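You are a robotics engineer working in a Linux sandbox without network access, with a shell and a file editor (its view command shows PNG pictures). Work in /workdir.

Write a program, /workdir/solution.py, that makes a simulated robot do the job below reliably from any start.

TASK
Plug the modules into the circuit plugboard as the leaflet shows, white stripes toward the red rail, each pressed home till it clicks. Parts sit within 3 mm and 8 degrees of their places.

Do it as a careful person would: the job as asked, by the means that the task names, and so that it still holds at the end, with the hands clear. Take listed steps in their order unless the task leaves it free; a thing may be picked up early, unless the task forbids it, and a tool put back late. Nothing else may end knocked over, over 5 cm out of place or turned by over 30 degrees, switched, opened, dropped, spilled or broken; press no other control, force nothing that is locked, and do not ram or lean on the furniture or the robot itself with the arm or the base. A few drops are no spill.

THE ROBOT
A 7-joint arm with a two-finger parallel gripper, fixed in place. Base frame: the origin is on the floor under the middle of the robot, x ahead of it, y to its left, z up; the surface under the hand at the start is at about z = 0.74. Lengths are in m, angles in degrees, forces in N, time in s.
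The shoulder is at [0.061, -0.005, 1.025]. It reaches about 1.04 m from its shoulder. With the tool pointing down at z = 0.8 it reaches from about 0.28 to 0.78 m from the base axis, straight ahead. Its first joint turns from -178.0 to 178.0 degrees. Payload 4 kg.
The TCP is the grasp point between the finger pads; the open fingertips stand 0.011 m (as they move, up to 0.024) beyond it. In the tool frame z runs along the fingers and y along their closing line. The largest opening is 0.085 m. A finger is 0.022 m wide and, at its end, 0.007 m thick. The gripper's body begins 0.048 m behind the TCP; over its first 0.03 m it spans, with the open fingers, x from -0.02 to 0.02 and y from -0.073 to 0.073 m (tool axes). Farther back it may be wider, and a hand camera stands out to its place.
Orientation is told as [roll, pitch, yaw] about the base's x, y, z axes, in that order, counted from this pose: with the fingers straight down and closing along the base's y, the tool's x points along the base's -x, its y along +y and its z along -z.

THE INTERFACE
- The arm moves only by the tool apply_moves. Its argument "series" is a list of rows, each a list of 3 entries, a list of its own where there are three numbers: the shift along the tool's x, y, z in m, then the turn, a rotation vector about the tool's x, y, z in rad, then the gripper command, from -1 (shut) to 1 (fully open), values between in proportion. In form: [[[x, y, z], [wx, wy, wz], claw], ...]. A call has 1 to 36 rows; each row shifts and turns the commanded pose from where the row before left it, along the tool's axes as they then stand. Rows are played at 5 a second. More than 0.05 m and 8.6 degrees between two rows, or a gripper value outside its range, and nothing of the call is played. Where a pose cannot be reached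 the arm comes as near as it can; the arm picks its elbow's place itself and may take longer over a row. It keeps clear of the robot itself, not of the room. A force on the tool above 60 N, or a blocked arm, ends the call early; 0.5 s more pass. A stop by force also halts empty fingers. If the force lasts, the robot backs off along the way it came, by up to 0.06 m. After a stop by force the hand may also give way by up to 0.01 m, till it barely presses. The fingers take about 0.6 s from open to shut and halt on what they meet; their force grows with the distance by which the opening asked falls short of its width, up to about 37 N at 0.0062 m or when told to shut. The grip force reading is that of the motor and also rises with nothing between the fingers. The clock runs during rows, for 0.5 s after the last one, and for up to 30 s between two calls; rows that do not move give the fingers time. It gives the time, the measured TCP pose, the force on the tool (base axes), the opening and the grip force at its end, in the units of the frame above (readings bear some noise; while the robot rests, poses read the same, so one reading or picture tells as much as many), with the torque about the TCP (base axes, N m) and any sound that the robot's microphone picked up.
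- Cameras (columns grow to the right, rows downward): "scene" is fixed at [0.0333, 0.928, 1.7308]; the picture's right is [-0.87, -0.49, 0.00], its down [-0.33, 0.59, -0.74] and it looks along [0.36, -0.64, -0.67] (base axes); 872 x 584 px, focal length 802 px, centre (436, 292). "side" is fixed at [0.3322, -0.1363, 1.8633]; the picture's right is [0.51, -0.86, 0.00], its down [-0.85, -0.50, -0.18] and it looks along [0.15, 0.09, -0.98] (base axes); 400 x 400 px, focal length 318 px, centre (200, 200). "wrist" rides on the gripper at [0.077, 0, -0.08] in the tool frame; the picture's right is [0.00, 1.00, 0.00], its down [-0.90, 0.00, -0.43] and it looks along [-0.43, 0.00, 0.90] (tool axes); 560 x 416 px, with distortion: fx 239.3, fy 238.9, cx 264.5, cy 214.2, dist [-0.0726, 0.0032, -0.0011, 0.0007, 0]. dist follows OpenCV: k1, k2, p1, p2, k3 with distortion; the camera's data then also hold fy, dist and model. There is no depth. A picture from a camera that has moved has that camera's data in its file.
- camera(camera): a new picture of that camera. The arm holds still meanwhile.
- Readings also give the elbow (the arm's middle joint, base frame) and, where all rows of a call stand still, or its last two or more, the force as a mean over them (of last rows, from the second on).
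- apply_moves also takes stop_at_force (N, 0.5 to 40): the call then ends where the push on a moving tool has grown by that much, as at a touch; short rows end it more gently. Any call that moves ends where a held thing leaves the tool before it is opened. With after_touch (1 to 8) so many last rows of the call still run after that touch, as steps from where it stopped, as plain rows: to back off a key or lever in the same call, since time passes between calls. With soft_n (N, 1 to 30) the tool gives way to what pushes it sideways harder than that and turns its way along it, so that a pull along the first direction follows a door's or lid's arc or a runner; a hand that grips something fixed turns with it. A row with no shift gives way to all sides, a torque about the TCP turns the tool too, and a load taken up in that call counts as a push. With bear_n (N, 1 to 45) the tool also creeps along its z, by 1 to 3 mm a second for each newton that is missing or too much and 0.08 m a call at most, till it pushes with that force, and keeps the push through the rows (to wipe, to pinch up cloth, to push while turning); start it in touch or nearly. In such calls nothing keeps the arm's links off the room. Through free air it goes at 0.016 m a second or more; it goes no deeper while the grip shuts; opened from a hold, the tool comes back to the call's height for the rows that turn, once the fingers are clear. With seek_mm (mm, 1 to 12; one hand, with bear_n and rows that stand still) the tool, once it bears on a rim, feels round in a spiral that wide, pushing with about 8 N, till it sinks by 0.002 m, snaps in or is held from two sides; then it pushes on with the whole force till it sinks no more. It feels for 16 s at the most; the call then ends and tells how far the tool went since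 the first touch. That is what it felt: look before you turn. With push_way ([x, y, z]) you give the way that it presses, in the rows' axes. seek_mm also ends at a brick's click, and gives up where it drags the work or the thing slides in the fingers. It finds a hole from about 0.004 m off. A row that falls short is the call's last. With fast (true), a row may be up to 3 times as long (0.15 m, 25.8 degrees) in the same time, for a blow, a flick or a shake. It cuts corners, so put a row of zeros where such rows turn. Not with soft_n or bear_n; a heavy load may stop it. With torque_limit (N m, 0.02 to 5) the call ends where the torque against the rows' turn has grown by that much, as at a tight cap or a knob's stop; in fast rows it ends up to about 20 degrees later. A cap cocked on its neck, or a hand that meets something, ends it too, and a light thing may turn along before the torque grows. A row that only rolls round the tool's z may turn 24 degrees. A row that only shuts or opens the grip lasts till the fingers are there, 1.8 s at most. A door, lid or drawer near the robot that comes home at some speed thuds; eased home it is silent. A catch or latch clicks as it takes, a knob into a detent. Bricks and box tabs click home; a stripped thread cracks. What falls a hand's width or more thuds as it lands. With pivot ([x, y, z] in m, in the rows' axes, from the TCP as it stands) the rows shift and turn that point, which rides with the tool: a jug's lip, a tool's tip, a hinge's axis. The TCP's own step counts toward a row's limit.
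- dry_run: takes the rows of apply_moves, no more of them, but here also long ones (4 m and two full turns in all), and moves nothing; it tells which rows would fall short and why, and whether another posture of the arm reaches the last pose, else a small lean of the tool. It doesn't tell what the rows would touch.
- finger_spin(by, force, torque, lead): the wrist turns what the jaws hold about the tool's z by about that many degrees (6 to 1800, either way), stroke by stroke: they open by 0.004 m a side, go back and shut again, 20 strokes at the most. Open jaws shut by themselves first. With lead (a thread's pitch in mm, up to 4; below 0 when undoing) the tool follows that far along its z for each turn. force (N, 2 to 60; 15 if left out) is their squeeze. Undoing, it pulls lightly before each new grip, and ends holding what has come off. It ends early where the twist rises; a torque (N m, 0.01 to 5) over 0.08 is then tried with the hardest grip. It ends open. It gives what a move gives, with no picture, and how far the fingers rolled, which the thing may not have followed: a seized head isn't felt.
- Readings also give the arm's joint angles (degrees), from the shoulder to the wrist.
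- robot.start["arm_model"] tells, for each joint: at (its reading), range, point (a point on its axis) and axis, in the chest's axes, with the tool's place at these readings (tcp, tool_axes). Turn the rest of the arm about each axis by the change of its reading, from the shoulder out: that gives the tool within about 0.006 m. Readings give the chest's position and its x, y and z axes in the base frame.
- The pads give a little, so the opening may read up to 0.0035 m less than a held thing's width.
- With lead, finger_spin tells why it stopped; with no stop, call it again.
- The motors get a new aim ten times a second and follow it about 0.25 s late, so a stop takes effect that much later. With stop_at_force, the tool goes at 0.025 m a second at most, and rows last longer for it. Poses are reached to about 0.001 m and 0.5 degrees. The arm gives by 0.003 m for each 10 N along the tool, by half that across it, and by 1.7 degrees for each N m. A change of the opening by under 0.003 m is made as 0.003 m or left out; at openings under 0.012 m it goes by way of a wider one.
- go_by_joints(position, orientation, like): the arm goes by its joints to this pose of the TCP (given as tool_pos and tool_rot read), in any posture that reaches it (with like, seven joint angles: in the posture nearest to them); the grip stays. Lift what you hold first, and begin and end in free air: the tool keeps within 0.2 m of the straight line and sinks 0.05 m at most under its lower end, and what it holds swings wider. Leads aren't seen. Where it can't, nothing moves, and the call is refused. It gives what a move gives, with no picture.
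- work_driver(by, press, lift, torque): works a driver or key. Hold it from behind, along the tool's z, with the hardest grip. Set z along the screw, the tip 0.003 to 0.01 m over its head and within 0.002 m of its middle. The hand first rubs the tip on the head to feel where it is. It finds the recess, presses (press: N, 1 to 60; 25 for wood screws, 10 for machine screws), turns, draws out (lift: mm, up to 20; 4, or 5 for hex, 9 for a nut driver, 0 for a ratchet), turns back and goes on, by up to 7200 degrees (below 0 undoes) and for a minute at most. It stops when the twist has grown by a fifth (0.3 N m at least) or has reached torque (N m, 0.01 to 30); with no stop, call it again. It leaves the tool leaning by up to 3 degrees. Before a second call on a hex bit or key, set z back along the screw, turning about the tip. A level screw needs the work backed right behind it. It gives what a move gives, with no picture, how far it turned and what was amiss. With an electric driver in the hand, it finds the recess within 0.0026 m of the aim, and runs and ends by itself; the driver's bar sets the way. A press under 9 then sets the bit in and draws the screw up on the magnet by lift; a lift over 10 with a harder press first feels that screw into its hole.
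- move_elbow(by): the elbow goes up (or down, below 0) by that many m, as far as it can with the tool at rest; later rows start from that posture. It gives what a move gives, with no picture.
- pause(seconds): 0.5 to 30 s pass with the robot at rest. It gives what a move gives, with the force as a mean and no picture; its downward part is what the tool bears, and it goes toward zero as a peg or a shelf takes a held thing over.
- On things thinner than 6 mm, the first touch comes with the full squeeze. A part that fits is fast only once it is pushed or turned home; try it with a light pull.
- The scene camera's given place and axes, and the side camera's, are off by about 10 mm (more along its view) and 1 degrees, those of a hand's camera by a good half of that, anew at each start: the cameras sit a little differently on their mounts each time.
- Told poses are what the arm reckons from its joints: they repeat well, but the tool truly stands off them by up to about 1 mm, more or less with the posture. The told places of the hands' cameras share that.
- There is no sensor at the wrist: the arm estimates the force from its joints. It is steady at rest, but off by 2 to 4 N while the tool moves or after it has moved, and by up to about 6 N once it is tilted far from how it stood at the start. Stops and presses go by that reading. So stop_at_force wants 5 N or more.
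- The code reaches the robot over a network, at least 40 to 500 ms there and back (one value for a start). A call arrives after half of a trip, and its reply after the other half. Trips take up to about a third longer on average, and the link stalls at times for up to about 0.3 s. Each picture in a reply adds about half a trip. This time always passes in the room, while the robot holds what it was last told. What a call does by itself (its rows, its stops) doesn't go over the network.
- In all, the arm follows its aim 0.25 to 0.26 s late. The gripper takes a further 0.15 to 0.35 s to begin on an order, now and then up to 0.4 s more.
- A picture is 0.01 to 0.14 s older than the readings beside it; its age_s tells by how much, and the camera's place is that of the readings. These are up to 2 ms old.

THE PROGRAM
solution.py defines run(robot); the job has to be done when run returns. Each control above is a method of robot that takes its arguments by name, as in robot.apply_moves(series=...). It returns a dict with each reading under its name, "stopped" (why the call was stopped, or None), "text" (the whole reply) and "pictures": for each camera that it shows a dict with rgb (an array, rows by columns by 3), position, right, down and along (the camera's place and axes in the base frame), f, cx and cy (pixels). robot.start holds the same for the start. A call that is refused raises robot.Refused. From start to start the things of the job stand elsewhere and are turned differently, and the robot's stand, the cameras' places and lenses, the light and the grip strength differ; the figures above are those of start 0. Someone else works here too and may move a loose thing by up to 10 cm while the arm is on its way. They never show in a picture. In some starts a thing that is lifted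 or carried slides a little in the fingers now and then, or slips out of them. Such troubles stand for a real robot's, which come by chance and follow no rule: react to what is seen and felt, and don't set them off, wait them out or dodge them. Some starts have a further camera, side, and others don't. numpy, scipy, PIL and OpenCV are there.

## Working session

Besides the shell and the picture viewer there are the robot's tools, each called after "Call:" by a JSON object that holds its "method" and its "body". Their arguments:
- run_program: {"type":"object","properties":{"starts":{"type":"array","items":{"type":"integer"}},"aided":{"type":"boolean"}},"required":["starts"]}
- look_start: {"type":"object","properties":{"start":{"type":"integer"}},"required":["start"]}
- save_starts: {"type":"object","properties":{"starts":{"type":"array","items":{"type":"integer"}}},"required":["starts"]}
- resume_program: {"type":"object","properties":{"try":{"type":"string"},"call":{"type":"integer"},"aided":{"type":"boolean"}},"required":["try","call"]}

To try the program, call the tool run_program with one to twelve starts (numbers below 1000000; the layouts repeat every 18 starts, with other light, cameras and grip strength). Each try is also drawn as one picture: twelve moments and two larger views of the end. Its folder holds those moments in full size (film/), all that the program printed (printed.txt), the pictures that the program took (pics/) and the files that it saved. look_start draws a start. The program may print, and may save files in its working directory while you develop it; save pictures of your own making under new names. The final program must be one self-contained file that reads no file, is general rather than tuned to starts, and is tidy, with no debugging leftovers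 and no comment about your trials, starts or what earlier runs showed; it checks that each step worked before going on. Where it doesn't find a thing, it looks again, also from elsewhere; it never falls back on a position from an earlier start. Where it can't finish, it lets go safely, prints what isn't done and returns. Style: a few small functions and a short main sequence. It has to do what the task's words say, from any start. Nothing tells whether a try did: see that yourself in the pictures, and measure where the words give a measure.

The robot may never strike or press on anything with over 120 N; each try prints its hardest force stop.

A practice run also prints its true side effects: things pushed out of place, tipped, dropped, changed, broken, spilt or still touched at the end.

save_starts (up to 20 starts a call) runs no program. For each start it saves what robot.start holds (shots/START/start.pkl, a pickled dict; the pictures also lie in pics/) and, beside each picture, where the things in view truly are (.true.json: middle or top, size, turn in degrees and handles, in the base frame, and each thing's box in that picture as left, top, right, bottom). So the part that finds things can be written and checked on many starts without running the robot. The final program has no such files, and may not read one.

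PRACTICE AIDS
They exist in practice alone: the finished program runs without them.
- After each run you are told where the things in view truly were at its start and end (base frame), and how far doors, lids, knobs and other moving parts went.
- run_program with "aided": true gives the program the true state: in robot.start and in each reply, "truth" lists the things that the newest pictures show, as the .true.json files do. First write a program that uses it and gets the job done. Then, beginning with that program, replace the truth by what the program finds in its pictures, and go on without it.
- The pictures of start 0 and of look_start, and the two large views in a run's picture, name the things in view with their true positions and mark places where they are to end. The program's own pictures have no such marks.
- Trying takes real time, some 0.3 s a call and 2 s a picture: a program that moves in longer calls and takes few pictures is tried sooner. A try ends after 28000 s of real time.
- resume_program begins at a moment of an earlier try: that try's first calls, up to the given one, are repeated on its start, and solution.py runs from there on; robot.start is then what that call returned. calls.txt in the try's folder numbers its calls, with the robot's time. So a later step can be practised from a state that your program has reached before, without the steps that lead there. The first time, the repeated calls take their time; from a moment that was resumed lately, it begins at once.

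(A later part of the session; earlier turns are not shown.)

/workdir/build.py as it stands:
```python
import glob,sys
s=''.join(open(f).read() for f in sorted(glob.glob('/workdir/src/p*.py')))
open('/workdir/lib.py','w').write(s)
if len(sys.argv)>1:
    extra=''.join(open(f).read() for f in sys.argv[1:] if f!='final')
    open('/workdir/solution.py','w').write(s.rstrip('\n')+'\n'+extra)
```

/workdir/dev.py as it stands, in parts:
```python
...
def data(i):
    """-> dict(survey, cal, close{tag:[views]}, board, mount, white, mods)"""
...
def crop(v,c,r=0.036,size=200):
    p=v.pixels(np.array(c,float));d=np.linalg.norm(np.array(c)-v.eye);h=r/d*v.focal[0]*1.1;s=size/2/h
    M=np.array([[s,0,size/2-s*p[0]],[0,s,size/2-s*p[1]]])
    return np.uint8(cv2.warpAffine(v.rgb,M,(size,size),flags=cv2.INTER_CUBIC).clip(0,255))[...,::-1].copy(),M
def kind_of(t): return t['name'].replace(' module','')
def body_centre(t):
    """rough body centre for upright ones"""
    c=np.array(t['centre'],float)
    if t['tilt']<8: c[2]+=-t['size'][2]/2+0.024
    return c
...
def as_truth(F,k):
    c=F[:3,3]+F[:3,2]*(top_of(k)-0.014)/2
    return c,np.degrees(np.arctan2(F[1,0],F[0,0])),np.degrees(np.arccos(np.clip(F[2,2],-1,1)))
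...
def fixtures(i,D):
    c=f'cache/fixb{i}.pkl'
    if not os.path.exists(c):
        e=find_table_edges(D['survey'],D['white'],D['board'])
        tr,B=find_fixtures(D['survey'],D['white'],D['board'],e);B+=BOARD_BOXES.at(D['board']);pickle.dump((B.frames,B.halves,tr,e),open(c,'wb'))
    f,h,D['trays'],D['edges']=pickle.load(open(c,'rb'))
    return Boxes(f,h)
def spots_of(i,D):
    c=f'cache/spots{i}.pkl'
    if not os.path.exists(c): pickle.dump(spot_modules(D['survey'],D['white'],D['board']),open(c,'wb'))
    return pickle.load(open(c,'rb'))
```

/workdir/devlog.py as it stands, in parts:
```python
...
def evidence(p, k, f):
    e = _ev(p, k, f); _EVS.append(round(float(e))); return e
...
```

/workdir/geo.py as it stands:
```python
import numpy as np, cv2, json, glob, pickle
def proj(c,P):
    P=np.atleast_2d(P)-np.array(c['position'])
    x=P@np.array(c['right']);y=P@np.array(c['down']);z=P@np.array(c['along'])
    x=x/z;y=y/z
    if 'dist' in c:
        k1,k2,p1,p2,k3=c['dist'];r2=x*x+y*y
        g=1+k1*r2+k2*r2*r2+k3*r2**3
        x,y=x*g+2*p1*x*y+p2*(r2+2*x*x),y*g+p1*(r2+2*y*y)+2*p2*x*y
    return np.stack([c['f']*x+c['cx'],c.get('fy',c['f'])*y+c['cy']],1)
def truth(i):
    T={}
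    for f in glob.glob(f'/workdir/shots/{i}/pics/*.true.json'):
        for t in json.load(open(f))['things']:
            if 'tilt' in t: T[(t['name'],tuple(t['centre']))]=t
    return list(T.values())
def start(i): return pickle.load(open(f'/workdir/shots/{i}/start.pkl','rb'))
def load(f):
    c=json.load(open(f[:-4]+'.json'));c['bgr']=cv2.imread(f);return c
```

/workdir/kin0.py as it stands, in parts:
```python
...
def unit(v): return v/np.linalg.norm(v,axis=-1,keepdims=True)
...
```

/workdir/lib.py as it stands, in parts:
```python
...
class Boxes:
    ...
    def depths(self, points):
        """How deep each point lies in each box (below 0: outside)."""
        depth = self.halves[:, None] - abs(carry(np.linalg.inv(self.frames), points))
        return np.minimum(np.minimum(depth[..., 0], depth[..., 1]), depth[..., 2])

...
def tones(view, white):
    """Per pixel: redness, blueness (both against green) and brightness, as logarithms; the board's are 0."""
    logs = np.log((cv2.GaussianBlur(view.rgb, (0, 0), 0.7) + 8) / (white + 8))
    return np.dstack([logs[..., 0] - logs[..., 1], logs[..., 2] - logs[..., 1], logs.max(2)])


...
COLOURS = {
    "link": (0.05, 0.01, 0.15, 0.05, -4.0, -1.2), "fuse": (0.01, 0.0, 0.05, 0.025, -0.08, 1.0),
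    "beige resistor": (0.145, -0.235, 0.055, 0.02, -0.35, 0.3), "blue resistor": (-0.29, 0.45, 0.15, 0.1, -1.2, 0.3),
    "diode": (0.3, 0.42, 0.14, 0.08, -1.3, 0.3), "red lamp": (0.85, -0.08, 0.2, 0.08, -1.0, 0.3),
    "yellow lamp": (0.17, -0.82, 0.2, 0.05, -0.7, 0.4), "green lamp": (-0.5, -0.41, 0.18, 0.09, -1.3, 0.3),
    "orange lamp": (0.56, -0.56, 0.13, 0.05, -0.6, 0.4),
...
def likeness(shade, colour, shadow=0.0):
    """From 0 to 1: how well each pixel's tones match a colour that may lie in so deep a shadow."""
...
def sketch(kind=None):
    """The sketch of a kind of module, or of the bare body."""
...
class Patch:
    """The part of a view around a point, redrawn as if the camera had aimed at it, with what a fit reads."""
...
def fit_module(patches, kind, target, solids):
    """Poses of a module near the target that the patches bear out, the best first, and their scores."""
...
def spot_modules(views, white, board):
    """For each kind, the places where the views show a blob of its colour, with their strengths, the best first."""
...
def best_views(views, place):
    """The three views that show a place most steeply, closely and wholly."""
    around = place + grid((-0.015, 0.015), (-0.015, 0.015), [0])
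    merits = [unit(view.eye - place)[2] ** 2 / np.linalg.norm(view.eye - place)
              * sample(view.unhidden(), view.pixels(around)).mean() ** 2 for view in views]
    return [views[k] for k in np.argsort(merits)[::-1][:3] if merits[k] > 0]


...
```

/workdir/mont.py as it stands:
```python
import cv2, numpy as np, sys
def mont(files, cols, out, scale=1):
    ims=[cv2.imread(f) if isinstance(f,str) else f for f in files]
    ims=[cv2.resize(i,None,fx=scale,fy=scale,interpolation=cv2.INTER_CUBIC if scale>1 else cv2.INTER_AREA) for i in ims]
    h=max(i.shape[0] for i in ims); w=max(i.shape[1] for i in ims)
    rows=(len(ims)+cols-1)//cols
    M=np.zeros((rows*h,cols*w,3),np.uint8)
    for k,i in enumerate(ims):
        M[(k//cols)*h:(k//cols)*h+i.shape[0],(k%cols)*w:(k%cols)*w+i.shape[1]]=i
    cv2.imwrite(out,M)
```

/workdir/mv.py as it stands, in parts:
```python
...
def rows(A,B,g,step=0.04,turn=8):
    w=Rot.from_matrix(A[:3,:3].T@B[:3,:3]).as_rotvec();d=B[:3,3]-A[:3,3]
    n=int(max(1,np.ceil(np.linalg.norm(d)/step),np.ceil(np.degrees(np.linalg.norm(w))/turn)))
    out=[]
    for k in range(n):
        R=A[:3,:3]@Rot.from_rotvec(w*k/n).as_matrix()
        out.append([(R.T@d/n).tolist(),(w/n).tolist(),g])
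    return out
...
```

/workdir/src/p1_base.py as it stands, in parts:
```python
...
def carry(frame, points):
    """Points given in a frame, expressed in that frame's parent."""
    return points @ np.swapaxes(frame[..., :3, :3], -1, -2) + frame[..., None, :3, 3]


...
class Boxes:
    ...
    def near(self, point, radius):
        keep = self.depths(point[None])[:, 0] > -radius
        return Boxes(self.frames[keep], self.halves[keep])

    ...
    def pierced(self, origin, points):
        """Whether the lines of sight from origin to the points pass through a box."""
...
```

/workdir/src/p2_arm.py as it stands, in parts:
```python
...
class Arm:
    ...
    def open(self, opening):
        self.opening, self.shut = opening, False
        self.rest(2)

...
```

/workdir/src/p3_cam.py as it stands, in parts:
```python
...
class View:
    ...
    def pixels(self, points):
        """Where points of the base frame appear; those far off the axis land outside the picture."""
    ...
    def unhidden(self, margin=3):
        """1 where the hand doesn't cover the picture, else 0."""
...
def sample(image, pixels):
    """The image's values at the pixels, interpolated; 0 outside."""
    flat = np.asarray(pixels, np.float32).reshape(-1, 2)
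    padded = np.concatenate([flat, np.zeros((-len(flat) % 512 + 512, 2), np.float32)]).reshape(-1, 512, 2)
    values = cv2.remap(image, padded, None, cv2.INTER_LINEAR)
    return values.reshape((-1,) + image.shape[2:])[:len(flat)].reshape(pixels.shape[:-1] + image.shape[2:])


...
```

```bash
cd /workdir && cat > summ.py <<'E'
import sys,re,glob
# compact digest of a run's log: one line per step
for d in sys.argv[1:]:
    print('##',d); line=''
    for l in open(d+'/log.txt'):
        l=l.rstrip()
        if l.startswith('plug_in'):
            if line: print(line)
            m=re.search(r'call (\d+) =+ step (\d+) (.*) t=(\d+)',l); line=f'{m[2]}.{m[3].split()[0]} c{m[1]} t{m[4]}:'
        elif l.startswith('measure calls'):
            m=re.search(r'tilt (\d+)(?: ERR \[(.*?)\] (\S+) (\S+))? ev \[(.*?)\] off slot \[(.*?)\]',l); ev=[int(x) for x in m[5].split(',')]
            off=[float(x) for x in m[6].split()]; err=max(abs(float(x)) for x in m[2].split()) if m[2] else 0
            line+=f' m{min(ev[-2:])}'+(f'(n{len(ev)//2+1})' if len(ev)>2 else '')+(f'(E{err:.1f})' if err>1.5 else '')+(f'(z{off[2]:.1f})' if abs(off[0])<5 and abs(off[1])<5 and off[2]>1 else '')
        elif l.startswith('take call '):
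            m=re.search(r'w0.0(\d+) flaw (\S+) (L\d+)',l); line+=f' T{m[1]}'+(f'f{m[2]}' if float(m[2])>2.5 else '')+(m[3] if int(m[3][1:])>15 else '')
        elif l.startswith('take calls'):
            m=re.search(r'ev \[(.*?)\]',l)
            if m[1] and int(m[1].split(',')[-1])<40: line+=f'(ev{m[1]})'
        elif l.startswith('put call'):
            m=re.search(r'goal \[(.*?)\] tilt (\d+) (L\d+)',l); z=float(m[1].split()[2])
            line+=' >'+('slot' if z>0.776 else 'tray' if m[2]=='0' else 'table'+m[2])+(m[3] if int(m[3][1:])>15 else '')
        elif l.startswith('measure_in_hand'):
            m=re.search(r'slid \[(.*?)\] (\S+)',l); s=[float(x) for x in m[1].split()]
            line+=' h'+(f'({s[0]:.0f},{s[2]:.0f},{float(m[2]):.0f}°)' if max(map(abs,s))>2.5 or float(m[2])>4 else '')
        elif 'seek_mm' in l: line+=' snap' if 'snap' in l else ' NOSNAP'
        elif l.startswith('press_home'): line+=' PRESS'
        elif 'bear_n' in l and 'snap' in l: line+='+snap'
        elif 'SETBACK' in l or l.startswith(('survey','end','Trace','  File','ABORT')) or 'Error' in l or '!!' in l:
            if line: print(line)
            line=''; print('  '+re.sub(r' mount \[.*?\]','',l)[:170])
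    if line: print(line)
E
python3 summ.py runs/013_start11 runs/013_start12; grep -E "^    (46[6-9]|47[0-5]) " runs/013_start11/log.txt | cut -c1-250; grep -E "bear_n': 45" runs/01[23]_start{0,11,12}/log.txt 2>/dev/null| cut -c1-200
```

```text
## runs/013_start11
  survey calls 0-45 pics 1-15 cpu 44.3 board [0.6091 0.1051 0.77  ] -178.7 boxes 21 holes 6 modules 13/14
1.link c45 t41: m94 T22 >slot h(-2,4,3°) snap m99
2.fuse c71 t103: m107 T22 >slot h snap m48
3.red c98 t146: m109 T22L20 >slotL20 h(-0,1,7°) snap m104
4.blue c125 t189: m94 T22 >slot h snap m108
5.link c151 t224: m79 T22 >slot h snap m98
6.yellow c177 t265: m105 T22 >slot h snap m112
7.beige c203 t303: m93 T38 >table90 m88 T38L29 >trayL60 h h m87(n3) T22 >slot h snap m95
8.diode c272 t411: m110 T22 >slot h snap m101
9.green c298 t446: m86 T38L28 >trayL60 h h m107 T22 >slot h snap m112
10.beige c344 t509: m74 T38L21 >table122 m84 T38L31 >trayL60 h h m86 T22 >slot h snap m97
  survey calls 409-439 pics 98-107 cpu 12.7 board [0.6064 0.1036 0.77  ] -179.3 boxes 21 holes 12 modules 4/4
11.link c439 t625: m82 T38f4.3 >table90 m78 T38L31 >trayL60
    SETBACK in put call 472 pic 113: the arm was stopped on its way []
  survey calls 475-505 pics 114-123 cpu 14.0 board [0.6064 0.1035 0.77  ] -179.3 boxes 21 holes 11 modules 3/4
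  survey calls 506-536 pics 124-133 cpu 15.2 board [0.6064 0.1035 0.77  ] -179.3 boxes 21 holes 11 modules 4/4
11.link c536 t755: m97 T22 >slot h NOSNAP h m84(z3.8) PRESS+snap m67
12.orange c574 t830: m90 T22 >slot h snap m108
13.blue c600 t872: m95 T22 >slot h snap m108
14.diode c626 t909: m110 T22 >slot h snap m108
  end 655 calls 160 pics 957.2 s, cpu 150
## runs/013_start12
  survey calls 0-45 pics 1-15 cpu 43.3 board [0.5949 0.1856 0.7703] -175.6 boxes 21 holes 8 modules 14/14
1.link c45 t58: m97 T22 >slot h snap m110
2.fuse c71 t130: m100(E1.8) T22 >slot h snap m65
3.red c99 t184: m103 T22 >slot h snap m86
4.blue c125 t232: m92 T22 >slot h snap m101
5.link c151 t284: m49 T38 >trayL60 h(-0,2,6°) h m93 T22 >slot h(-1,0,4°) snap m108
6.yellow c197 t365: m95 T38 >slot h snap m102
7.beige c223 t414: m73(E1.9) T38L31 >trayL60 h h m76 T22 >slot h snap m81(n3)
8.diode c272 t505: m105 T22 >slot h(-1,5,0°) snap m108
9.green c299 t574: m99 T38 >table90 m92 T38L30 >trayL60 h h m101 T22 >slot h snap m107
10.beige c364 t704: m80 T38L42 >table122L38 m81 T38L60 >slotL30 h snap m85
11.link c409 t801: m64 T38 >table90 m59 T38L60 >slotL30 h NOSNAP h m65(z5.4) PRESS m66
12.orange c465 t902: m90 T22 >slot h snap m99
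13.blue c492 t952: m98(E1.6) T38L51 >slotL40 h(-2,2,5°) h h m95 T22 >slot h snap m101
14.diode c541 t1040: m110 T22 >slot h snap m89
  end 570 calls 133 pics 1093.5 s, cpu 112
    467 t679 7 {'stop_at_force': 8} [0.3673 0.3037 0.7681] F [1.6, 0.1, 1.2] gap 0.0519 0.0   
    468 t681 2 {} [0.3673 0.3041 0.7681] F [1.4, -0.3, 1.2] gap 0.0381 36.2   
    469 t683 5 {} [0.3673 0.3033 0.8034] F [0.6, -0.7, -1.1] gap 0.0381 35.8   
    471 t691 36 {} [ 0.625  -0.1055  0.8586] F [1.5, 1.1, -0.8] gap 0.0381 35.8   
    472 t693 9 {} [ 0.6641 -0.1665  0.8192] F [1.5, 0.4, -0.1] gap 0.0267 0.0 stopped in row 9: the held thing left the tool; the commanded pose is now the measured one  
    473 t694 2 {} [ 0.6636 -0.1667  0.8543] F [1.1, 0.0, -1.1] gap 0.0 28.3   
    474 t696 2 {} [ 0.6641 -0.1668  0.8542] F [1.3, 0.6, -1.2] gap 0.0519 0.1   
runs/012_start0/log.txt:    430 t620 3 {'bear_n': 45} [ 0.6252 -0.1319  0.8144] F [-7.5, 1.1, 23.5] gap 0.0127 1.0  snap 
runs/013_start11/log.txt:    567 t826 3 {'bear_n': 45} [0.548  0.0436 0.814 ] F [-5.3, -0.8, 25.3] gap 0.0135 2.2  snap 
runs/013_start12/log.txt:    458 t896 3 {'bear_n': 45} [0.542  0.1228 0.8179] F [-7.9, -4.6, 31.6] gap 0.0137 2.6   
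```

```bash
cd /workdir && cat dev.py | head -90; cat t15.py; ls runs/009_start2 runs/007_start2; ls shots/2/pics
```

```text
from lib import *
from geo import load,truth
import glob,time,pickle,os
from mont import mont
np.set_printoptions(suppress=True,precision=4,linewidth=200)
def old_views(run,skip=1):
    vs=[]
    for f in sorted(glob.glob(f'runs/{run}/pics/*wrist.png'))[skip:]:
        c=load(f);c['rgb']=c['bgr'][...,::-1]
        v=View(c,None,0.085,np.eye(4));v.tool=v.told@np.linalg.inv(CAMERA_IN_TOOL);vs.append(v)
    b=guess_board(vs)
    b,m,n=adjust_board(vs,b,np.eye(4))
    return vs,b,m
def save(name,rgb): cv2.imwrite('v/'+name,np.uint8(np.clip(rgb[...,::-1],0,255)))
def ortho(vs,z,res=0.001,x=(0.3,1.1),y=(-0.7,0.8)):
    X,Y=np.meshgrid(np.arange(x[1],x[0],-res),np.arange(y[1],y[0],-res),indexing='ij');P=np.stack([X,Y,0*X+z],-1)
    acc=0;W=1e-30
    for v in vs:
        p=v.pixels(P);w=(sample(v.unhidden(),p)>.99)*((v.eye[2]-z)/np.linalg.norm(P-v.eye,axis=-1))**24
        acc=acc+sample(v.rgb,p)*w[...,None];W=W+w
    return acc/W[...,None]
def rundir(i): return [d for d in glob.glob(f'runs/0*_start{i}') if d[5:8] in('008','009','010')][0]
def data(i):
    """-> dict(survey, cal, close{tag:[views]}, board, mount, white, mods)"""
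    raw=pickle.load(open(rundir(i)+'/views.pkl','rb'))
    c=f'cache/cal{i}.pkl';os.makedirs('cache',exist_ok=True)
    if not os.path.exists(c):
        vs=[View(p,T,o,np.eye(4)) for tag,p,T,o,tr in raw if tag in('survey','cal')]
        b=guess_board(vs[:12]);b,m,n=adjust_board(vs,b,np.eye(4))
        pickle.dump((b,m),open(c,'wb'))
    b,m=pickle.load(open(c,'rb'))
    D=dict(survey=[],cal=[],close={},board=b,mount=m,mods={})
    for tag,p,T,o,tr in raw:
        v=View(p,T,o,m);v.truth=tr
        if isinstance(tag,str): D[tag].append(v)
        else: D['close'].setdefault(tag,[]).append(v)
        if tag=='survey':
            for t in tr:
                if t['name'].endswith('module'): D['mods'][t['name'],tuple(t['centre'])]=t
    D['white']=board_white(D['survey'],b)
    return D
def crop(v,c,r=0.036,size=200):
    p=v.pixels(np.array(c,float));d=np.linalg.norm(np.array(c)-v.eye);h=r/d*v.focal[0]*1.1;s=size/2/h
    M=np.array([[s,0,size/2-s*p[0]],[0,s,size/2-s*p[1]]])
    return np.uint8(cv2.warpAffine(v.rgb,M,(size,size),flags=cv2.INTER_CUBIC).clip(0,255))[...,::-1].copy(),M
def kind_of(t): return t['name'].replace(' module','')
def body_centre(t):
    """rough body centre for upright ones"""
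    c=np.array(t['centre'],float)
    if t['tilt']<8: c[2]+=-t['size'][2]/2+0.024
    return c
def top_of(k): return 0.010 if k.endswith('lamp') else 0.003 if k=='link' else 0.004
def as_truth(F,k):
    c=F[:3,3]+F[:3,2]*(top_of(k)-0.014)/2
    return c,np.degrees(np.arctan2(F[1,0],F[0,0])),np.degrees(np.arccos(np.clip(F[2,2],-1,1)))
def draw(v,F,k,c=None,size=200):
    im,M=crop(v,F[:3,3] if c is None else c,size=size);S=sketch(k)
    e=np.linalg.inv(F)@[*v.eye,1];vis=~Boxes(np.eye(4)[None],BODY[None]-4e-4).pierced(e[:3],S.lines[:,:3].astype(float))
    for l in S.lines[vis]:
        p=v.pixels(carry(F,np.array([l[:3]-l[3:6]*.3,l[:3]+l[3:6]*.3])))@M[:,:2].T+M[:,2]
        cv2.line(im,tuple(np.int32(p[0]*16)),tuple(np.int32(p[1]*16)),(0,255,0) if l[6]==0 else (255,255,0),1,cv2.LINE_AA,4)
    for f in S.faces[S.white]:
        if (e[:3]-f[:3])@f[3:]>0: cv2.circle(im,tuple(np.int32(v.pixels(carry(F,f[None,:3]))[0]@M[:,:2].T+M[:,2])),2,(255,0,255),-1)
    return im
def fixtures(i,D):
    c=f'cache/fixb{i}.pkl'
    if not os.path.exists(c):
        e=find_table_edges(D['survey'],D['white'],D['board'])
        tr,B=find_fixtures(D['survey'],D['white'],D['board'],e);B+=BOARD_BOXES.at(D['board']);pickle.dump((B.frames,B.halves,tr,e),open(c,'wb'))
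    f,h,D['trays'],D['edges']=pickle.load(open(c,'rb'))
    return Boxes(f,h)
def spots_of(i,D):
    c=f'cache/spots{i}.pkl'
    if not os.path.exists(c): pickle.dump(spot_modules(D['survey'],D['white'],D['board']),open(c,'wb'))
    return pickle.load(open(c,'rb'))
from dev import *
from multiprocessing import Pool
cv2.setNumThreads(1)
def best_views(views,c,n):
    q=[unit(v.eye-c)[2]**2/np.linalg.norm(v.eye-c)*sample(v.unhidden(),v.pixels(c+grid(*[(-.015,.015)]*2,[0]))).mean()**2 for v in views]
    return [views[j] for j in np.argsort(q)[::-1][:n] if q[j]>0]
def job(i):
    D=data(i);ob=fixtures(i,D);sp=spots_of(i,D);out=[];t0=time.time()
    for k in COLOURS:
        T=[t for t in D['mods'].values() if kind_of(t)==k]
        c=[(a,b) for a,b in sp[k] if abs(b[1]-D['board'][1,3])<.56 and b[0]<D['board'][0,3]+.25]
        for a,b in c[:len(T)+4]:
            vs=best_views(D['survey']+D['cal'],b,3)
            F,S=fit_module([Patch(v,b,k,D['white'],ob) for v in vs],k,b,ob)
            cc,yaw,tilt=as_truth(F[0],k);t=min(T,key=lambda t:np.linalg.norm(cc-t['centre']))
            out.append((i,k,a,S[0],np.linalg.norm(cc-t['centre']),tilt-t['tilt'],tuple(t['centre']),len(vs),F[0]))
    return out,time.time()-t0,D['mods']
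with Pool(2) as p: R=p.map(job,range(18),1)
pickle.dump(R,open('cache/sv.pkl','wb'))
for out,t,M in R:
    s=f'{out[0][0]} {t:.0f}s'
    for k in COLOURS:
        tr=[max([o[3] for o in out if o[1]==k and o[6]==c and o[4]<.012],default=0) for (n,c),m in M.items() if kind_of(m)==k]
        fa=max([o[3] for o in out if o[1]==k and o[4]>.025],default=0)
        s+=f' {k[:3]} {min(tr):.0f}/{fa:.0f}'+'*'*int(fa>=min(tr))
    bad=sum(1 for (n,c) in M if not any(o[6]==c and o[4]<.003 and abs(o[5])<12 for o in out))
    print(s,'imprecise',bad)
runs/007_start2:
calls.txt
film.png
printed.txt
solution.py

runs/009_start2:
calls.txt
film.png
printed.txt
solution.py
views.pkl
000_scene.json
000_scene.png
000_scene.true.json
000_side.json
000_side.png
000_side.true.json
000_wrist.json
000_wrist.png
000_wrist.true.json
```

```bash
cd /workdir && python3 build.py devlog.py && cat > t28.py <<'E'
from dev import *
from multiprocessing import Pool
cv2.setNumThreads(1)
def job(i):
    D=data(i);ob=fixtures(i,D);sp=spots_of(i,D);out=[];k='link'
    T=[t for t in D['mods'].values() if kind_of(t)==k]
    for r,(a,b) in enumerate(sp[k][:9]):
        vs=best_views(D['survey'],b)
        if not vs: continue
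        P=[Patch(v,b,k,D['white'],ob.near(b,0.15)) for v in vs]
        F,S=fit_module(P,k,b,ob)
        cc,yaw,tilt=as_truth(F[0],k);t=min(T,key=lambda t:np.linalg.norm(cc-t['centre']))
        d=np.linalg.norm(cc-t['centre'])
        out.append(f"{'T' if d<.012 else 'f'}{a:.2f}/{evidence(P,k,F[0]):.0f}"+(f'({d*1000:.0f}mm)' if .003<d<.03 else ''))
    return f"{i} w{D['white'].mean():.0f} "+' '.join(out)
with Pool(2) as p: print('\n'.join(p.map(job,range(18),1)))
E
time python3 t28.py
```

```text
0 w201 T0.49/69 T0.47/28(5mm) f0.45/-4 f0.42/42 f0.42/4 f0.42/9 f0.39/-3 f0.36/-2 T0.36/80
1 w176 T0.55/68 T0.44/75 T0.39/63 f0.37/8 f0.35/-6 f0.34/23 f0.33/15 f0.32/-3 f0.32/-5
2 w201 f0.51/-4 f0.47/-4 f0.45/7 T0.45/37 f0.43/12 f0.42/6 T0.37/57 f0.35/5 f0.33/-4
3 w168 T0.55/76 T0.44/86 f0.44/-4 T0.41/79 f0.36/8 f0.35/5 f0.32/15 f0.32/-4 f0.32/-4
4 w210 f0.50/-4 f0.49/-2 T0.44/54 f0.43/3 T0.37/72 f0.37/4 T0.36/68 f0.36/26 f0.35/9
5 w205 f0.52/-4 f0.45/-4 T0.44/54 f0.42/8 f0.41/-4 f0.41/-1 f0.39/-3 f0.38/8 f0.38/19
6 w198 T0.45/74 f0.44/-4 f0.42/-4 f0.40/24 f0.37/-3 T0.36/72 f0.35/-3 f0.35/-4 f0.35/-4
7 w177 f0.46/3 T0.45/67 f0.42/11 T0.40/75 T0.39/59 f0.39/15 f0.37/12 f0.35/-4 f0.35/13
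8 w174 f0.52/-4 f0.46/4 f0.46/10 T0.44/67 f0.41/-6 f0.41/17 T0.40/75 f0.38/-3 f0.37/-0
9 w174 T0.60/90 f0.40/-6 f0.39/3 f0.38/14 T0.38/69 f0.38/6 f0.37/-2 f0.34/3 f0.33/-2
10 w174 f0.55/-3 T0.53/77 f0.49/-5 T0.48/93 f0.47/-4 T0.46/75 f0.44/3 f0.43/12 f0.43/25
11 w184 f0.57/-6 f0.53/-5 f0.50/5 f0.49/5 f0.48/7 f0.48/-4 f0.45/12 T0.44/75 f0.44/-4
12 w177 T0.61/86 f0.49/2 T0.46/61 T0.42/72 f0.38/5 f0.38/-3 f0.38/2 f0.36/4 f0.36/-3
13 w226 f0.52/5 T0.44/48 f0.42/-9 f0.40/-3 f0.39/27 f0.39/-6 f0.37/19 f0.37/16 T0.37/70
14 w173 f0.52/-4 T0.44/73 T0.43/79 f0.40/3 T0.39/75 f0.38/8 f0.38/17 f0.37/-4 f0.37/-3
15 w214 f0.55/14 f0.53/-4 f0.53/-3 f0.49/6 f0.48/16 f0.42/10 f0.40/13 T0.40/73 T0.38/82
16 w170 T0.41/65 f0.40/-6 f0.39/-4 T0.39/62 f0.38/39 f0.37/-2 f0.37/-6 f0.35/11 f0.35/-2
17 w173 f0.56/-3 f0.55/-6 f0.53/7 f0.44/19 T0.43/80 f0.42/16 T0.41/84 f0.41/6 f0.38/-3
real	1m48.053s
user	3m16.340s
sys	0m12.888s
```

```bash
cd /workdir && python3 - <<'E'
import pickle,numpy as np
np.set_printoptions(suppress=True,precision=3,linewidth=200)
for r in ['013_start2','013_start11']:
    ev=pickle.load(open(f'runs/{r}/events.pkl','rb'))
    for e in [e for e in ev if e[0]=='survey'][:7]:
        print(r,e[1],e[5],[ (f[:3,3].round(3).tolist(),round(float(np.degrees(np.arccos(f[2,2]))))) for k,f in e[9] if k=='link'])
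E
grep -E "^    (45[6-9]|46[0-1]) " runs/013_start12/log.txt | cut -c1-200
```

```text
013_start2 45 [219.377 196.557 165.073] []
013_start2 76 [219.377 196.557 165.073] [([0.644, -0.301, 0.771], 3), ([0.831, -0.554, 0.78], 134), ([0.657, -0.145, 0.759], 90)]
013_start2 116 [219.377 196.557 165.073] [([0.832, -0.264, 0.752], 90), ([0.657, -0.145, 0.758], 90)]
013_start2 263 [219.377 196.557 165.073] [([0.644, -0.301, 0.771], 0), ([0.822, -0.556, 0.784], 129), ([0.738, -0.555, 0.786], 129)]
013_start2 303 [219.377 196.557 165.073] [([0.644, -0.3, 0.771], 2), ([0.556, -0.561, 0.774], 134), ([0.657, -0.145, 0.759], 90)]
013_start2 343 [219.377 196.557 165.073] [([0.657, -0.145, 0.758], 90)]
013_start2 545 [219.377 196.557 165.073] [([0.644, -0.3, 0.77], 0), ([0.694, 0.201, 0.755], 162)]
013_start11 45 [202.008 190.155 163.   ] [([0.665, -0.185, 0.77], 0), ([0.595, -0.25, 0.77], 3)]
013_start11 439 [202.008 190.155 163.   ] [([0.617, -0.369, 0.76], 81)]
013_start11 505 [202.008 190.155 163.   ] []
013_start11 536 [202.008 190.155 163.   ] [([0.665, -0.185, 0.771], 0)]
    457 t894 7 {'stop_at_force': 6} [0.5413 0.1226 0.8196] F [-1.1, -2.5, 2.4] gap 0.0129 0.0 stopped in row 7: the force on the tool changed by as much as was asked; the commanded pose now lies on th
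    458 t896 3 {'bear_n': 45} [0.542  0.1228 0.8179] F [-7.9, -4.6, 31.6] gap 0.0137 2.6   
    459 t897 2 {} [0.5404 0.1226 0.8366] F [-1.1, -1.1, 0.0] gap 0.0129 0.0  snap 
    461 t899 2 {} [0.5411 0.1204 0.836 ] F [-0.4, -0.4, 0.2] gap 0.0129 0.0   
```

```bash
cd /workdir && cat mont.py; cat > t29.py <<'E'
from dev import *
ims=[]
for i in (2,0,13):
    D=data(i)
    for t in D['mods'].values():
        if kind_of(t)!='link': continue
        c=body_centre(t)
        allv=[v for vs in D['close'].values() for v in vs]
        vs=best_views(D['survey'],c)+best_views(allv,c)
        row=[crop(v,c,size=160)[0] for v in vs]; row+=[np.zeros((160,160,3),np.uint8)]*(6-len(row))
        ims.append(np.hstack(row)); print(i,t['centre'],t['tilt'])
cv2.imwrite('v/links.png',np.vstack(ims[:7]))
E
python3 t29.py
```

```text
import cv2, numpy as np, sys
def mont(files, cols, out, scale=1):
    ims=[cv2.imread(f) if isinstance(f,str) else f for f in files]
    ims=[cv2.resize(i,None,fx=scale,fy=scale,interpolation=cv2.INTER_CUBIC if scale>1 else cv2.INTER_AREA) for i in ims]
    h=max(i.shape[0] for i in ims); w=max(i.shape[1] for i in ims)
    rows=(len(ims)+cols-1)//cols
    M=np.zeros((rows*h,cols*w,3),np.uint8)
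    for k,i in enumerate(ims):
        M[(k//cols)*h:(k//cols)*h+i.shape[0],(k%cols)*w:(k%cols)*w+i.shape[1]]=i
    cv2.imwrite(out,M)
2 [0.645, -0.3, 0.765] 0
2 [0.827, -0.264, 0.752] 95
2 [0.655, -0.15, 0.759] 90
0 [0.595, -0.35, 0.765] 0
0 [0.568, -0.205, 0.759] 59
0 [0.605, -0.471, 0.756] 90
13 [0.836, -0.181, 0.759] 148
13 [0.653, -0.135, 0.759] 73
13 [0.645, -0.185, 0.765] 0
```

View /workdir/v/links.png

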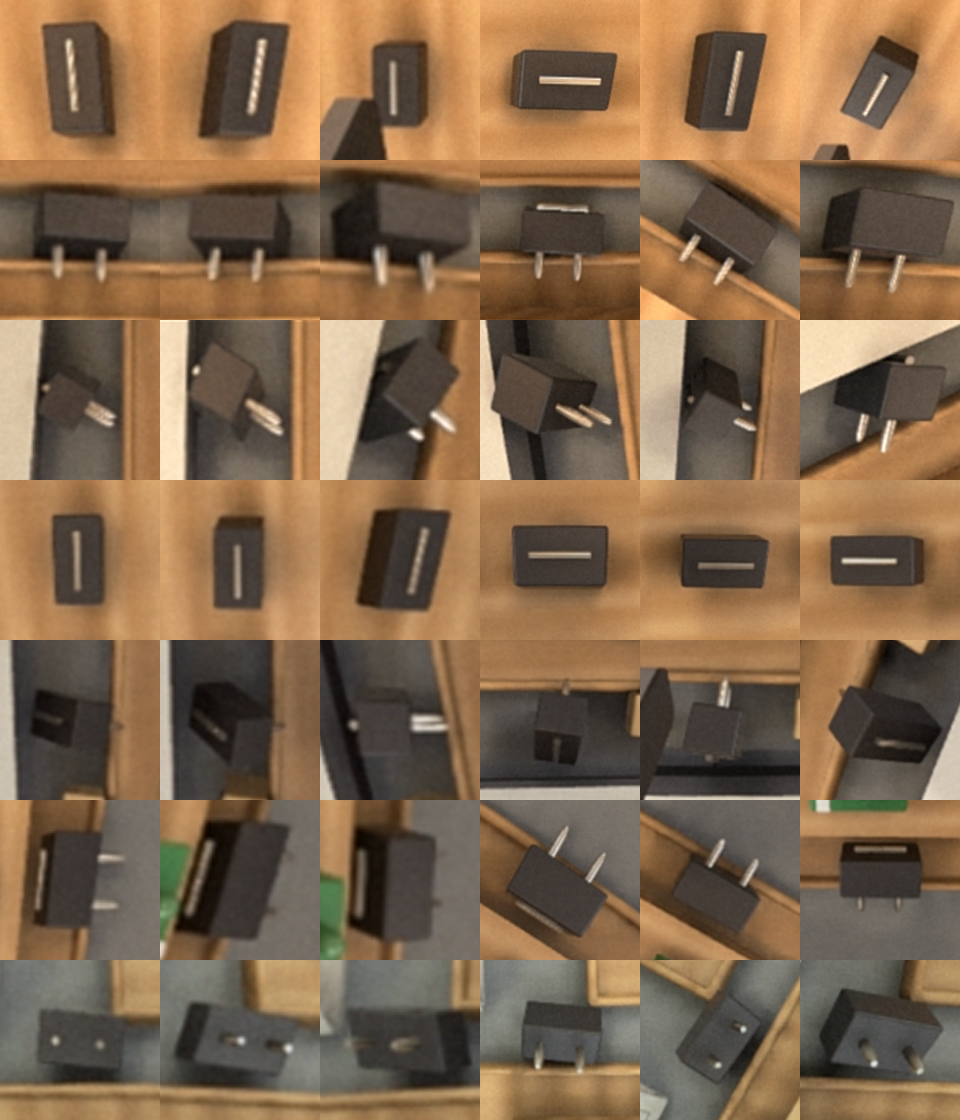

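```bash
cd /workdir && cat t11.py | head -40; ls -la cache | grep -v -E "cal|ch[0-9]|fix|spots" 
```

```text
from dev import *
import sys
from multiprocessing import Pool
cv2.setNumThreads(1)
def job(i):
    D=data(i);ob=fixtures(i,D);out=[];rng=np.random.default_rng(i)
    for tag,vs in D['close'].items():
        t=D['mods'].get(tag)
        if t is None: continue
        if not any(tt['name']==t['name'] and tt['centre']==t['centre'] for tt in vs[-1].truth): continue
        k=kind_of(t);c=min((b for a,b in spots_of(i,D)[k]),key=lambda b:np.linalg.norm((b-body_centre(t))[:2]))
        t0=time.time()
        P=[Patch(v,c,k,D['white'],ob) for v in vs]
        F,S=fit_module(P,k,c,ob)
        cc,yaw,tilt=as_truth(F[0],k)
        m=360 if striped(k) else 180
        dy=(yaw-t["yaw"]+m/2)%m-m/2 if abs(F[0][2,0])<.85 else 0
        alt=[s for f,s in zip(F,S) if min(apart(f,F[0])[1],999 if striped(k) else apart(f,F[0]@ALIKE_TURNS[1])[1])>25]
        out.append(dict(i=i,k=k,t=t,F=F[0],S=S[0],alt=(alt+[0])[0],d=cc-t['centre'],dy=dy,dt=tilt-t['tilt'],time=time.time()-t0,ims=[draw(v,F[0],k) for v in vs],tag=tag))
    return out
if __name__=='__main__':
    with Pool(2) as p: R=sum(p.map(job,[int(a) for a in sys.argv[1:]] or range(18),1),[])
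    pickle.dump(R,open('cache/fits.pkl','wb'))
    ims=[];good=[]
    for r in R:
        bad=np.linalg.norm(r['d'])>.003 or abs(r['dt'])>5 or abs(r['dy'])>6
        if not bad: good.append([*r['d']*1000,r['dy'],r['dt'],r['S'],r['S']-r['alt']])
        if bad or r['S']-r['alt']<8:
            print('BAD' if bad else 'low',r['i'],r['k'],r['t']['yaw'],r['t']['tilt'],(r['d']*1000).round(1),round(r['dy']),round(r['dt']),round(r['S']),round(r['S']-r['alt']))
            if bad: ims+=(r['ims']*3)[:3]
    good=np.array(good);print(len(good),len(R),good.mean(0).round(2),good.std(0).round(2),good[:,5].min(),np.mean([r['time'] for r in R]))
    if ims: mont(ims[:54],9,'v/a.png')
total 171448
drwxr-xr-x  2 agent agent    4096 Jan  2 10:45 .
drwxr-xr-x 11 agent agent    4096 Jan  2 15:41 ..
-rw-r--r--  1 agent agent  347986 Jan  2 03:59 col.pkl
-rw-r--r--  1 agent agent    1947 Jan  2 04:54 holes0.pkl
-rw-r--r--  1 agent agent    1691 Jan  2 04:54 holes1.pkl
-rw-r--r--  1 agent agent    1947 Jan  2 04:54 holes10.pkl
-rw-r--r--  1 agent agent    1691 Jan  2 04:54 holes11.pkl
-rw-r--r--  1 agent agent    2203 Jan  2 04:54 holes12.pkl
-rw-r--r--  1 agent agent    1691 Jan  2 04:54 holes13.pkl
-rw-r--r--  1 agent agent    1691 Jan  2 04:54 holes14.pkl
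-rw-r--r--  1 agent agent    1947 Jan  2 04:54 holes15.pkl
-rw-r--r--  1 agent agent    1691 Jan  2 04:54 holes16.pkl
-rw-r--r--  1 agent agent    2459 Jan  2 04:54 holes17.pkl
-rw-r--r--  1 agent agent    2203 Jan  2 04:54 holes2.pkl
-rw-r--r--  1 agent agent    1435 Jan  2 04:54 holes3.pkl
-rw-r--r--  1 agent agent    1691 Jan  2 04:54 holes4.pkl
-rw-r--r--  1 agent agent    1435 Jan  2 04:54 holes5.pkl
-rw-r--r--  1 agent agent    1947 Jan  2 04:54 holes6.pkl
-rw-r--r--  1 agent agent    1691 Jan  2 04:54 holes7.pkl
-rw-r--r--  1 agent agent    1691 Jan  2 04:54 holes8.pkl
-rw-r--r--  1 agent agent    2203 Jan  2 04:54 holes9.pkl
-rw-r--r--  1 agent agent   29405 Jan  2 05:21 plans.pkl
-rw-r--r--  1 agent agent  198938 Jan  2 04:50 sv.pkl
-rw-r--r--  1 agent agent  198938 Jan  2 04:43 sv_old.pkl
```

```bash
cd /workdir && sed -i 's/,ims=\[draw(v,F\[0\],k) for v in vs\],tag=tag/,ims=[],tag=tag/' t11.py && time python3 t11.py | tail -12 && cat > t30.py <<'E'
from dev import *
R=pickle.load(open('cache/fits.pkl','rb'));rows={}
for i in range(18):
    D=data(i);ob=fixtures(i,D)
    for r in [r for r in R if r['i']==i and np.linalg.norm(r['d'])<.003]:
        F,k=r['F'],r['k'];S=sketch(k)
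        for v in D['close'][r['tag']]:
            e=(np.linalg.inv(F)@[*v.eye,1])[:3];n=unit(S.faces[:,3:])
            up=(n@F[2,:3])>0.6
            ok=((unit(e-S.faces[:,:3])*n).sum(1)>.5)&up&~S.white&~((S.faces[:,5]>0)&(abs(S.faces[:,0])<.003))
            P=carry(F,S.faces[ok,:3].astype(float))
            if len(P)<4: continue
            vis=(sample(v.unhidden(),v.pixels(P))>.99)&~ob.pierced(v.eye,P+unit(v.eye-P)*.004)
            if vis.sum()<4: continue
            rows.setdefault(k,[]).append((i,*np.median(sample(tones(v,D['white']),v.pixels(P[vis])),0)))
pickle.dump(rows,open('cache/tones.pkl','wb'))
for k,a in rows.items():
    a=np.array(a);lk=likeness(np.float32(a[:,1:]),COLOURS[k])
    print(k,len(a),COLOURS[k]);print('   ',np.percentile(a[:,1:],[0,3,50,97,100],axis=0).T.round(2).tolist(),'like',np.percentile(lk,[0,3,10,50]).round(2))
a=np.array(rows['link'])
for i in range(18): b=a[a[:,0]==i,1:];print(i,np.median(b,0).round(2),b[:,2].max().round(2),end=' | ')
E
python3 t30.py
```

```text
181 181 [ -0.31  -0.05   0.1    0.01   0.63 612.47 120.33] [ 0.52  0.57  0.44  0.37  1.43 71.7  50.32] 362.7510463495547 1.5021167604962766
link 162 (0.05, 0.01, 0.15, 0.05, -4.0, -1.2)
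    [[-0.09, -0.02, 0.04, 0.1, 0.12], [-0.05, -0.03, 0.03, 0.11, 0.13], [-1.52, -1.29, -1.05, -0.77, -0.36]] like [0.01 0.08 0.24 0.82]
green lamp 54 (-0.5, -0.41, 0.18, 0.09, -1.3, 0.3)
    [[-0.67, -0.65, -0.51, -0.37, -0.36], [-0.47, -0.46, -0.41, -0.24, -0.19], [-0.77, -0.66, -0.46, -0.32, -0.19]] like [0.7  0.87 0.91 0.99]
beige resistor 105 (0.145, -0.235, 0.055, 0.02, -0.35, 0.3)
    [[0.05, 0.09, 0.14, 0.18, 0.19], [-0.31, -0.28, -0.23, -0.16, -0.08], [-0.32, -0.23, -0.03, 0.08, 0.14]] like [0.09 0.52 0.74 0.98]
fuse 54 (0.01, 0.0, 0.05, 0.025, -0.08, 1.0)
    [[-0.03, -0.01, 0.01, 0.05, 0.1], [-0.07, -0.05, 0.0, 0.04, 0.05], [-0.17, -0.13, 0.01, 0.13, 0.17]] like [0.36 0.7  0.83 0.99]
yellow lamp 54 (0.17, -0.82, 0.2, 0.05, -0.7, 0.4)
    [[0.12, 0.13, 0.18, 0.21, 0.22], [-1.11, -1.09, -0.94, -0.69, -0.6], [-0.17, -0.14, 0.03, 0.1, 0.11]] like [0.71 0.74 0.83 0.99]
red lamp 26 (0.85, -0.08, 0.2, 0.08, -1.0, 0.3)
    [[0.72, 0.73, 0.9, 1.0, 1.01], [-0.12, -0.12, -0.07, -0.02, -0.01], [-0.32, -0.3, -0.14, -0.01, 0.04]] like [0.95 0.96 0.97 0.99]
blue resistor 24 (-0.29, 0.45, 0.15, 0.1, -1.2, 0.3)
    [[-0.5, -0.5, -0.35, -0.16, -0.16], [0.36, 0.38, 0.5, 0.56, 0.56], [-0.44, -0.43, -0.2, 0.02, 0.16]] like [0.6  0.62 0.88 0.98]
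orange lamp 27 (0.56, -0.56, 0.13, 0.05, -0.6, 0.4)
    [[0.5, 0.52, 0.58, 0.61, 0.61], [-0.73, -0.72, -0.6, -0.4, -0.31], [-0.15, -0.14, 0.0, 0.1, 0.11]] like [0.11 0.34 0.53 0.99]
diode 36 (0.3, 0.42, 0.14, 0.08, -1.3, 0.3)
    [[0.15, 0.19, 0.32, 0.37, 0.37], [0.34, 0.35, 0.46, 0.53, 0.54], [-0.76, -0.62, -0.42, -0.25, -0.22]] like [0.81 0.91 0.95 0.99]
0 [ 0.05  0.04 -1.05] -0.97 | 1 [ 0.06  0.   -1.12] -1.02 | 2 [ 0.05  0.02 -0.88] -0.71 | 3 [ 0.04  0.01 -1.11] -0.94 | 4 [ 0.07 -0.   -1.03] -0.83 | 5 [ 0.06  0.04 -1.04] -0.78 | 6 [ 0.02  0.03 -0.97] -0.36 | 7 [ 0.02  0.06 -1.1 ] -0.63 | 8 [ 0.02  0.06 -1.06] -0.99 | 9 [ 0.04  0.03 -1.02] -0.48 | 10 [ 0.02  0.06 -1.03] -0.95 | 11 [ 0.04  0.06 -1.04] -0.82 | 12 [ 0.05  0.03 -1.1 ] -0.82 | 13 [ 0.06  0.01 -0.94] -0.88 | 14 [ 0.04  0.03 -1.09] -0.82 | 15 [ 0.04  0.05 -1.04] -0.86 | 16 [ 0.05  0.03 -1.  ] -0.93 | 17 [ 0.05  0.03 -1.07] -0.91 | 
real	2m20.648s
user	4m16.625s
sys	0m16.136s
```

```bash
cd /workdir && grep -E "^    (39[5-9]|40[0-9]|41[0-3]|69[3-9]|70[0-9]|71[89]|72[0]) " runs/013_start2/log.txt | sed 's/stopped in row.*row *//; s/the commanded pose.*measured o//' | cut -c1-200; grep seek_mm runs/013_start2/log.txt | sed 's/stopped in row.*measured o//' | cut -c1-170; grep "^measure calls 41" runs/013_start2/log.txt | cut -c1-200
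```

```text
    395 t600 13 {} [0.6924 0.1374 0.8392] F [-1.6, -1.4, 8.4] gap 0.0221 49.2   
    397 t602 4 {'stop_at_force': 12} [0.6928 0.1373 0.8382] F [-0.4, -1.0, 1.7] gap 0.0221 48.6 stopped in row 4: the force on the tool changed by as much as was asked; the commanded pose now lies on 
    398 t603 20 {'stop_at_force': 6} [0.6927 0.1393 0.8389] F [-0.6, -1.2, 2.0] gap 0.0221 48.7 stopped in row 4: the force on the tool changed by as much as was asked; the commanded pose now lies on 
    399 t610 3 {'bear_n': 35, 'seek_mm': 4} [0.6935 0.1471 0.8333] F [0.1, 0.3, 2.4] gap 0.0221 48.7 stopped in row 3: it sank and bears again, or is held from two sides;  snap [0.0014, 0.0085, -0.005
    400 t612 2 {} [0.6943 0.1463 0.8321] F [0.3, 1.4, -0.8] gap 0.0355 0.1   
    403 t614 2 {} [0.69   0.1476 0.8632] F [0.3, -0.4, 1.9] gap 0.0355 0.1   
    410 t623 7 {'stop_at_force': 6} [0.6925 0.1398 0.8145] F [1.9, 1.1, 1.9] gap 0.0127 0.0 stopped in row 7: the force on the tool changed by as much as was asked; the commanded pose now lies on the 
    411 t624 3 {'bear_n': 45} [0.6921 0.14   0.8139] F [-6.3, -0.8, 23.6] gap 0.0127 1.0   
    412 t626 2 {} [0.6929 0.1396 0.831 ] F [-0.3, -1.3, 0.8] gap 0.0127 0.1   
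    693 t1042 3 {'stop_at_force': 12} [ 0.6764 -0.0565  0.8147] F [0.8, -0.7, 1.4] gap 0.0379 48.9   
    694 t1044 10 {'stop_at_force': 6} [ 0.6769 -0.0563  0.809 ] F [-0.3, -0.8, 1.1] gap 0.0379 48.2 stopped in row 7: the force on the tool changed by as much as was asked; the commanded pose now lies
    695 t1049 3 {'bear_n': 35, 'seek_mm': 4} [ 0.6767 -0.0576  0.797 ] F [3.0, -0.2, 1.8] gap 0.0379 48.8 stopped in row 3: it sank and bears again, or is held from two sides;   [-0.0002, -0.0012, -0.
    697 t1051 2 {} [ 0.6772 -0.0572  0.7957] F [1.2, 0.0, 1.0] gap 0.0428 0.0   
    707 t1064 7 {'stop_at_force': 6} [ 0.6775 -0.0345  0.8194] F [-0.6, 1.0, 1.1] gap 0.0127 0.0 stopped in row 7: the force on the tool changed by as much as was asked; the commanded pose now lies on
    708 t1066 3 {'bear_n': 45} [ 0.6778 -0.0344  0.8188] F [-11.8, 1.0, 25.6] gap 0.0127 0.3   
    709 t1067 2 {} [ 0.6786 -0.0349  0.8357] F [1.5, 0.6, -0.6] gap 0.0127 0.1   
    718 t1077 7 {'stop_at_force': 6} [ 0.6777 -0.0342  0.819 ] F [0.2, 1.0, 1.8] gap 0.0127 0.0 stopped in row 7: the force on the tool changed by as much as was asked; the commanded pose now lies on 
    719 t1078 3 {'bear_n': 45} [ 0.678  -0.0343  0.8186] F [-10.1, 1.2, 26.9] gap 0.0127 0.0   
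    720 t1079 2 {} [ 0.6779 -0.0337  0.8367] F [-0.4, 0.4, 0.0] gap 0.0127 0.1   
    152 t251 3 {'bear_n': 35, 'seek_mm': 4} [0.6907 0.1143 0.7988] F [-1.0, -1.2, 1.6] gap 0.0379 48.8   [0.0005, 0.0009, -0.0098]
    399 t610 3 {'bear_n': 35, 'seek_mm': 4} [0.6935 0.1471 0.8333] F [0.1, 0.3, 2.4] gap 0.0221 48.7  snap [0.0014, 0.0085, -0.0059]
    436 t656 3 {'bear_n': 35, 'seek_mm': 4} [0.7498 0.134  0.7992] F [-1.1, -0.1, 4.6] gap 0.0221 48.9  snap [0.0, 0.0, -0.0114]
    480 t718 3 {'bear_n': 35, 'seek_mm': 4} [0.6322 0.1051 0.7959] F [-1.2, -1.6, 0.3] gap 0.0379 48.7  snap [0.0009, 0.0016, -0.0127]
    506 t758 3 {'bear_n': 35, 'seek_mm': 4} [0.6882 0.0816 0.7993] F [0.6, -2.2, 0.1] gap 0.0221 48.4  snap [-0.0003, 0.0005, -0.0111]
    563 t843 3 {'bear_n': 35, 'seek_mm': 4} [0.7456 0.0762 0.7977] F [-0.6, -0.3, 1.9] gap 0.0221 48.8  snap [-0.0004, 0.0001, -0.0119]
    589 t877 3 {'bear_n': 35, 'seek_mm': 4} [0.6253 0.0284 0.7981] F [-0.1, -1.7, -0.7] gap 0.0221 49.1  snap [0.0001, -0.0001, -0.0097]
    615 t925 3 {'bear_n': 35, 'seek_mm': 4} [0.6889 0.0233 0.8018] F [-0.5, 0.6, 1.4] gap 0.0221 48.3  snap [0.0002, 0.0004, -0.0102]
    641 t959 3 {'bear_n': 35, 'seek_mm': 4} [0.7415 0.0185 0.8052] F [-1.9, -1.1, 3.4] gap 0.0221 49.1  snap [0.0001, 0.0, -0.0099]
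    667 t1000 3 {'bear_n': 35, 'seek_mm': 4} [ 0.6205 -0.0304  0.7974] F [1.1, -0.8, 1.8] gap 0.0379 48.8  snap [0.0003, -0.0006, -0.0102]
    695 t1049 3 {'bear_n': 35, 'seek_mm': 4} [ 0.6767 -0.0576  0.797 ] F [3.0, -0.2, 1.8] gap 0.0379 48.8   [-0.0002, -0.0012, -0.0119]
measure calls 412-418 pics 111-112 cpu 1.1 link [0.6923 0.1387 0.7798] yaw -95 tilt 0 ERR [-0.7 -0.3  0.3] 0 0 ev [80, 92] off slot [ 0.   0.1 -0.4]
measure calls 418-424 pics 113-114 cpu 1.0 fuse [0.6469 0.2866 0.7711] yaw 88 tilt 0 ERR [-1.1 -0.4  0.1] 0 0 ev [102, 103] off slot [-103.1  152.8   -9. ]
```

```bash
cd /workdir && cat > t31.py <<'E'
from dev import *
import lib,sys
from multiprocessing import Pool
cv2.setNumThreads(1)
def job(i):
    D=data(i);ob=fixtures(i,D);k='link';res={}
    T=[t for t in D['mods'].values() if kind_of(t)==k]
    for top in (-1.2,-1.0,-0.85):
        lib.COLOURS['link']=(0.05,0.02,0.15,0.05,-4.0,top);out=[]
        sp=spot_modules(D['survey'],D['white'],D['board'])[k]
        sp=[(a,b) for a,b in sp if ob.depths(b[None]).max()<0.005]
        for r,(a,b) in enumerate(sp[:12]):
            vs=best_views(D['survey'],b)
            if not vs: continue
            P=[Patch(v,b,k,D['white'],ob.near(b,0.15)) for v in vs]
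            F,S=fit_module(P,k,b,ob)
            cc,yaw,tilt=as_truth(F[0],k);t=min(T,key=lambda t:np.linalg.norm(cc-t['centre']))
            d=np.linalg.norm(cc-t['centre'])
            out.append((r,d,evidence(P,k,F[0]),tuple(t['centre'])))
        tr=[max([(round(o[2]),-o[0]) for o in out if o[1]<.012 and o[3]==tuple(t['centre'])],default=(0,-99)) for t in T]
        res[top]=f"{sorted(a for a,b in tr)} rank {max(-b for a,b in tr)} false {max([round(o[2]) for o in out if o[1]>.025],default=0)}"
    return f"{i} "+' | '.join(res.values())
with Pool(1) as p:
    for s in p.imap(job,range(18),1): print(s,flush=True)
E
nohup python3 t31.py > t31.out 2>&1 &
cp solution.py solution_dev_bak.py; cat > solution.py <<'E'
def run(robot):
    g=2*0.013/0.085-1
    def show(tag,r): print(tag,r['time_s'],r['tool_pos'],r['ft_force'],r['ft_torque'],r['finger_gap'],r.get('heard'),(r.get('stopped') or '')[:80])
    still=[[0,0,0],[0,0,0],g]
    show('start',robot.start)
    show('bear3',robot.apply_moves(series=[still]*3,bear_n=45))
    show('pause',robot.pause(seconds=1))
    show('bear12',robot.apply_moves(series=[still]*12,bear_n=45))
    show('pause',robot.pause(seconds=1))
    show('soft',robot.apply_moves(series=[still]*12,bear_n=45,soft_n=3))
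    show('pause',robot.pause(seconds=1))
    show('more',robot.apply_moves(series=[[[0,0,0.001],[0,0,0],g]]*3))
    show('pause',robot.pause(seconds=1))
    show('up',robot.apply_moves(series=[[[0,0,-0.02],[0,0,0],g]]*3))
E
```

```text
(no output)
```

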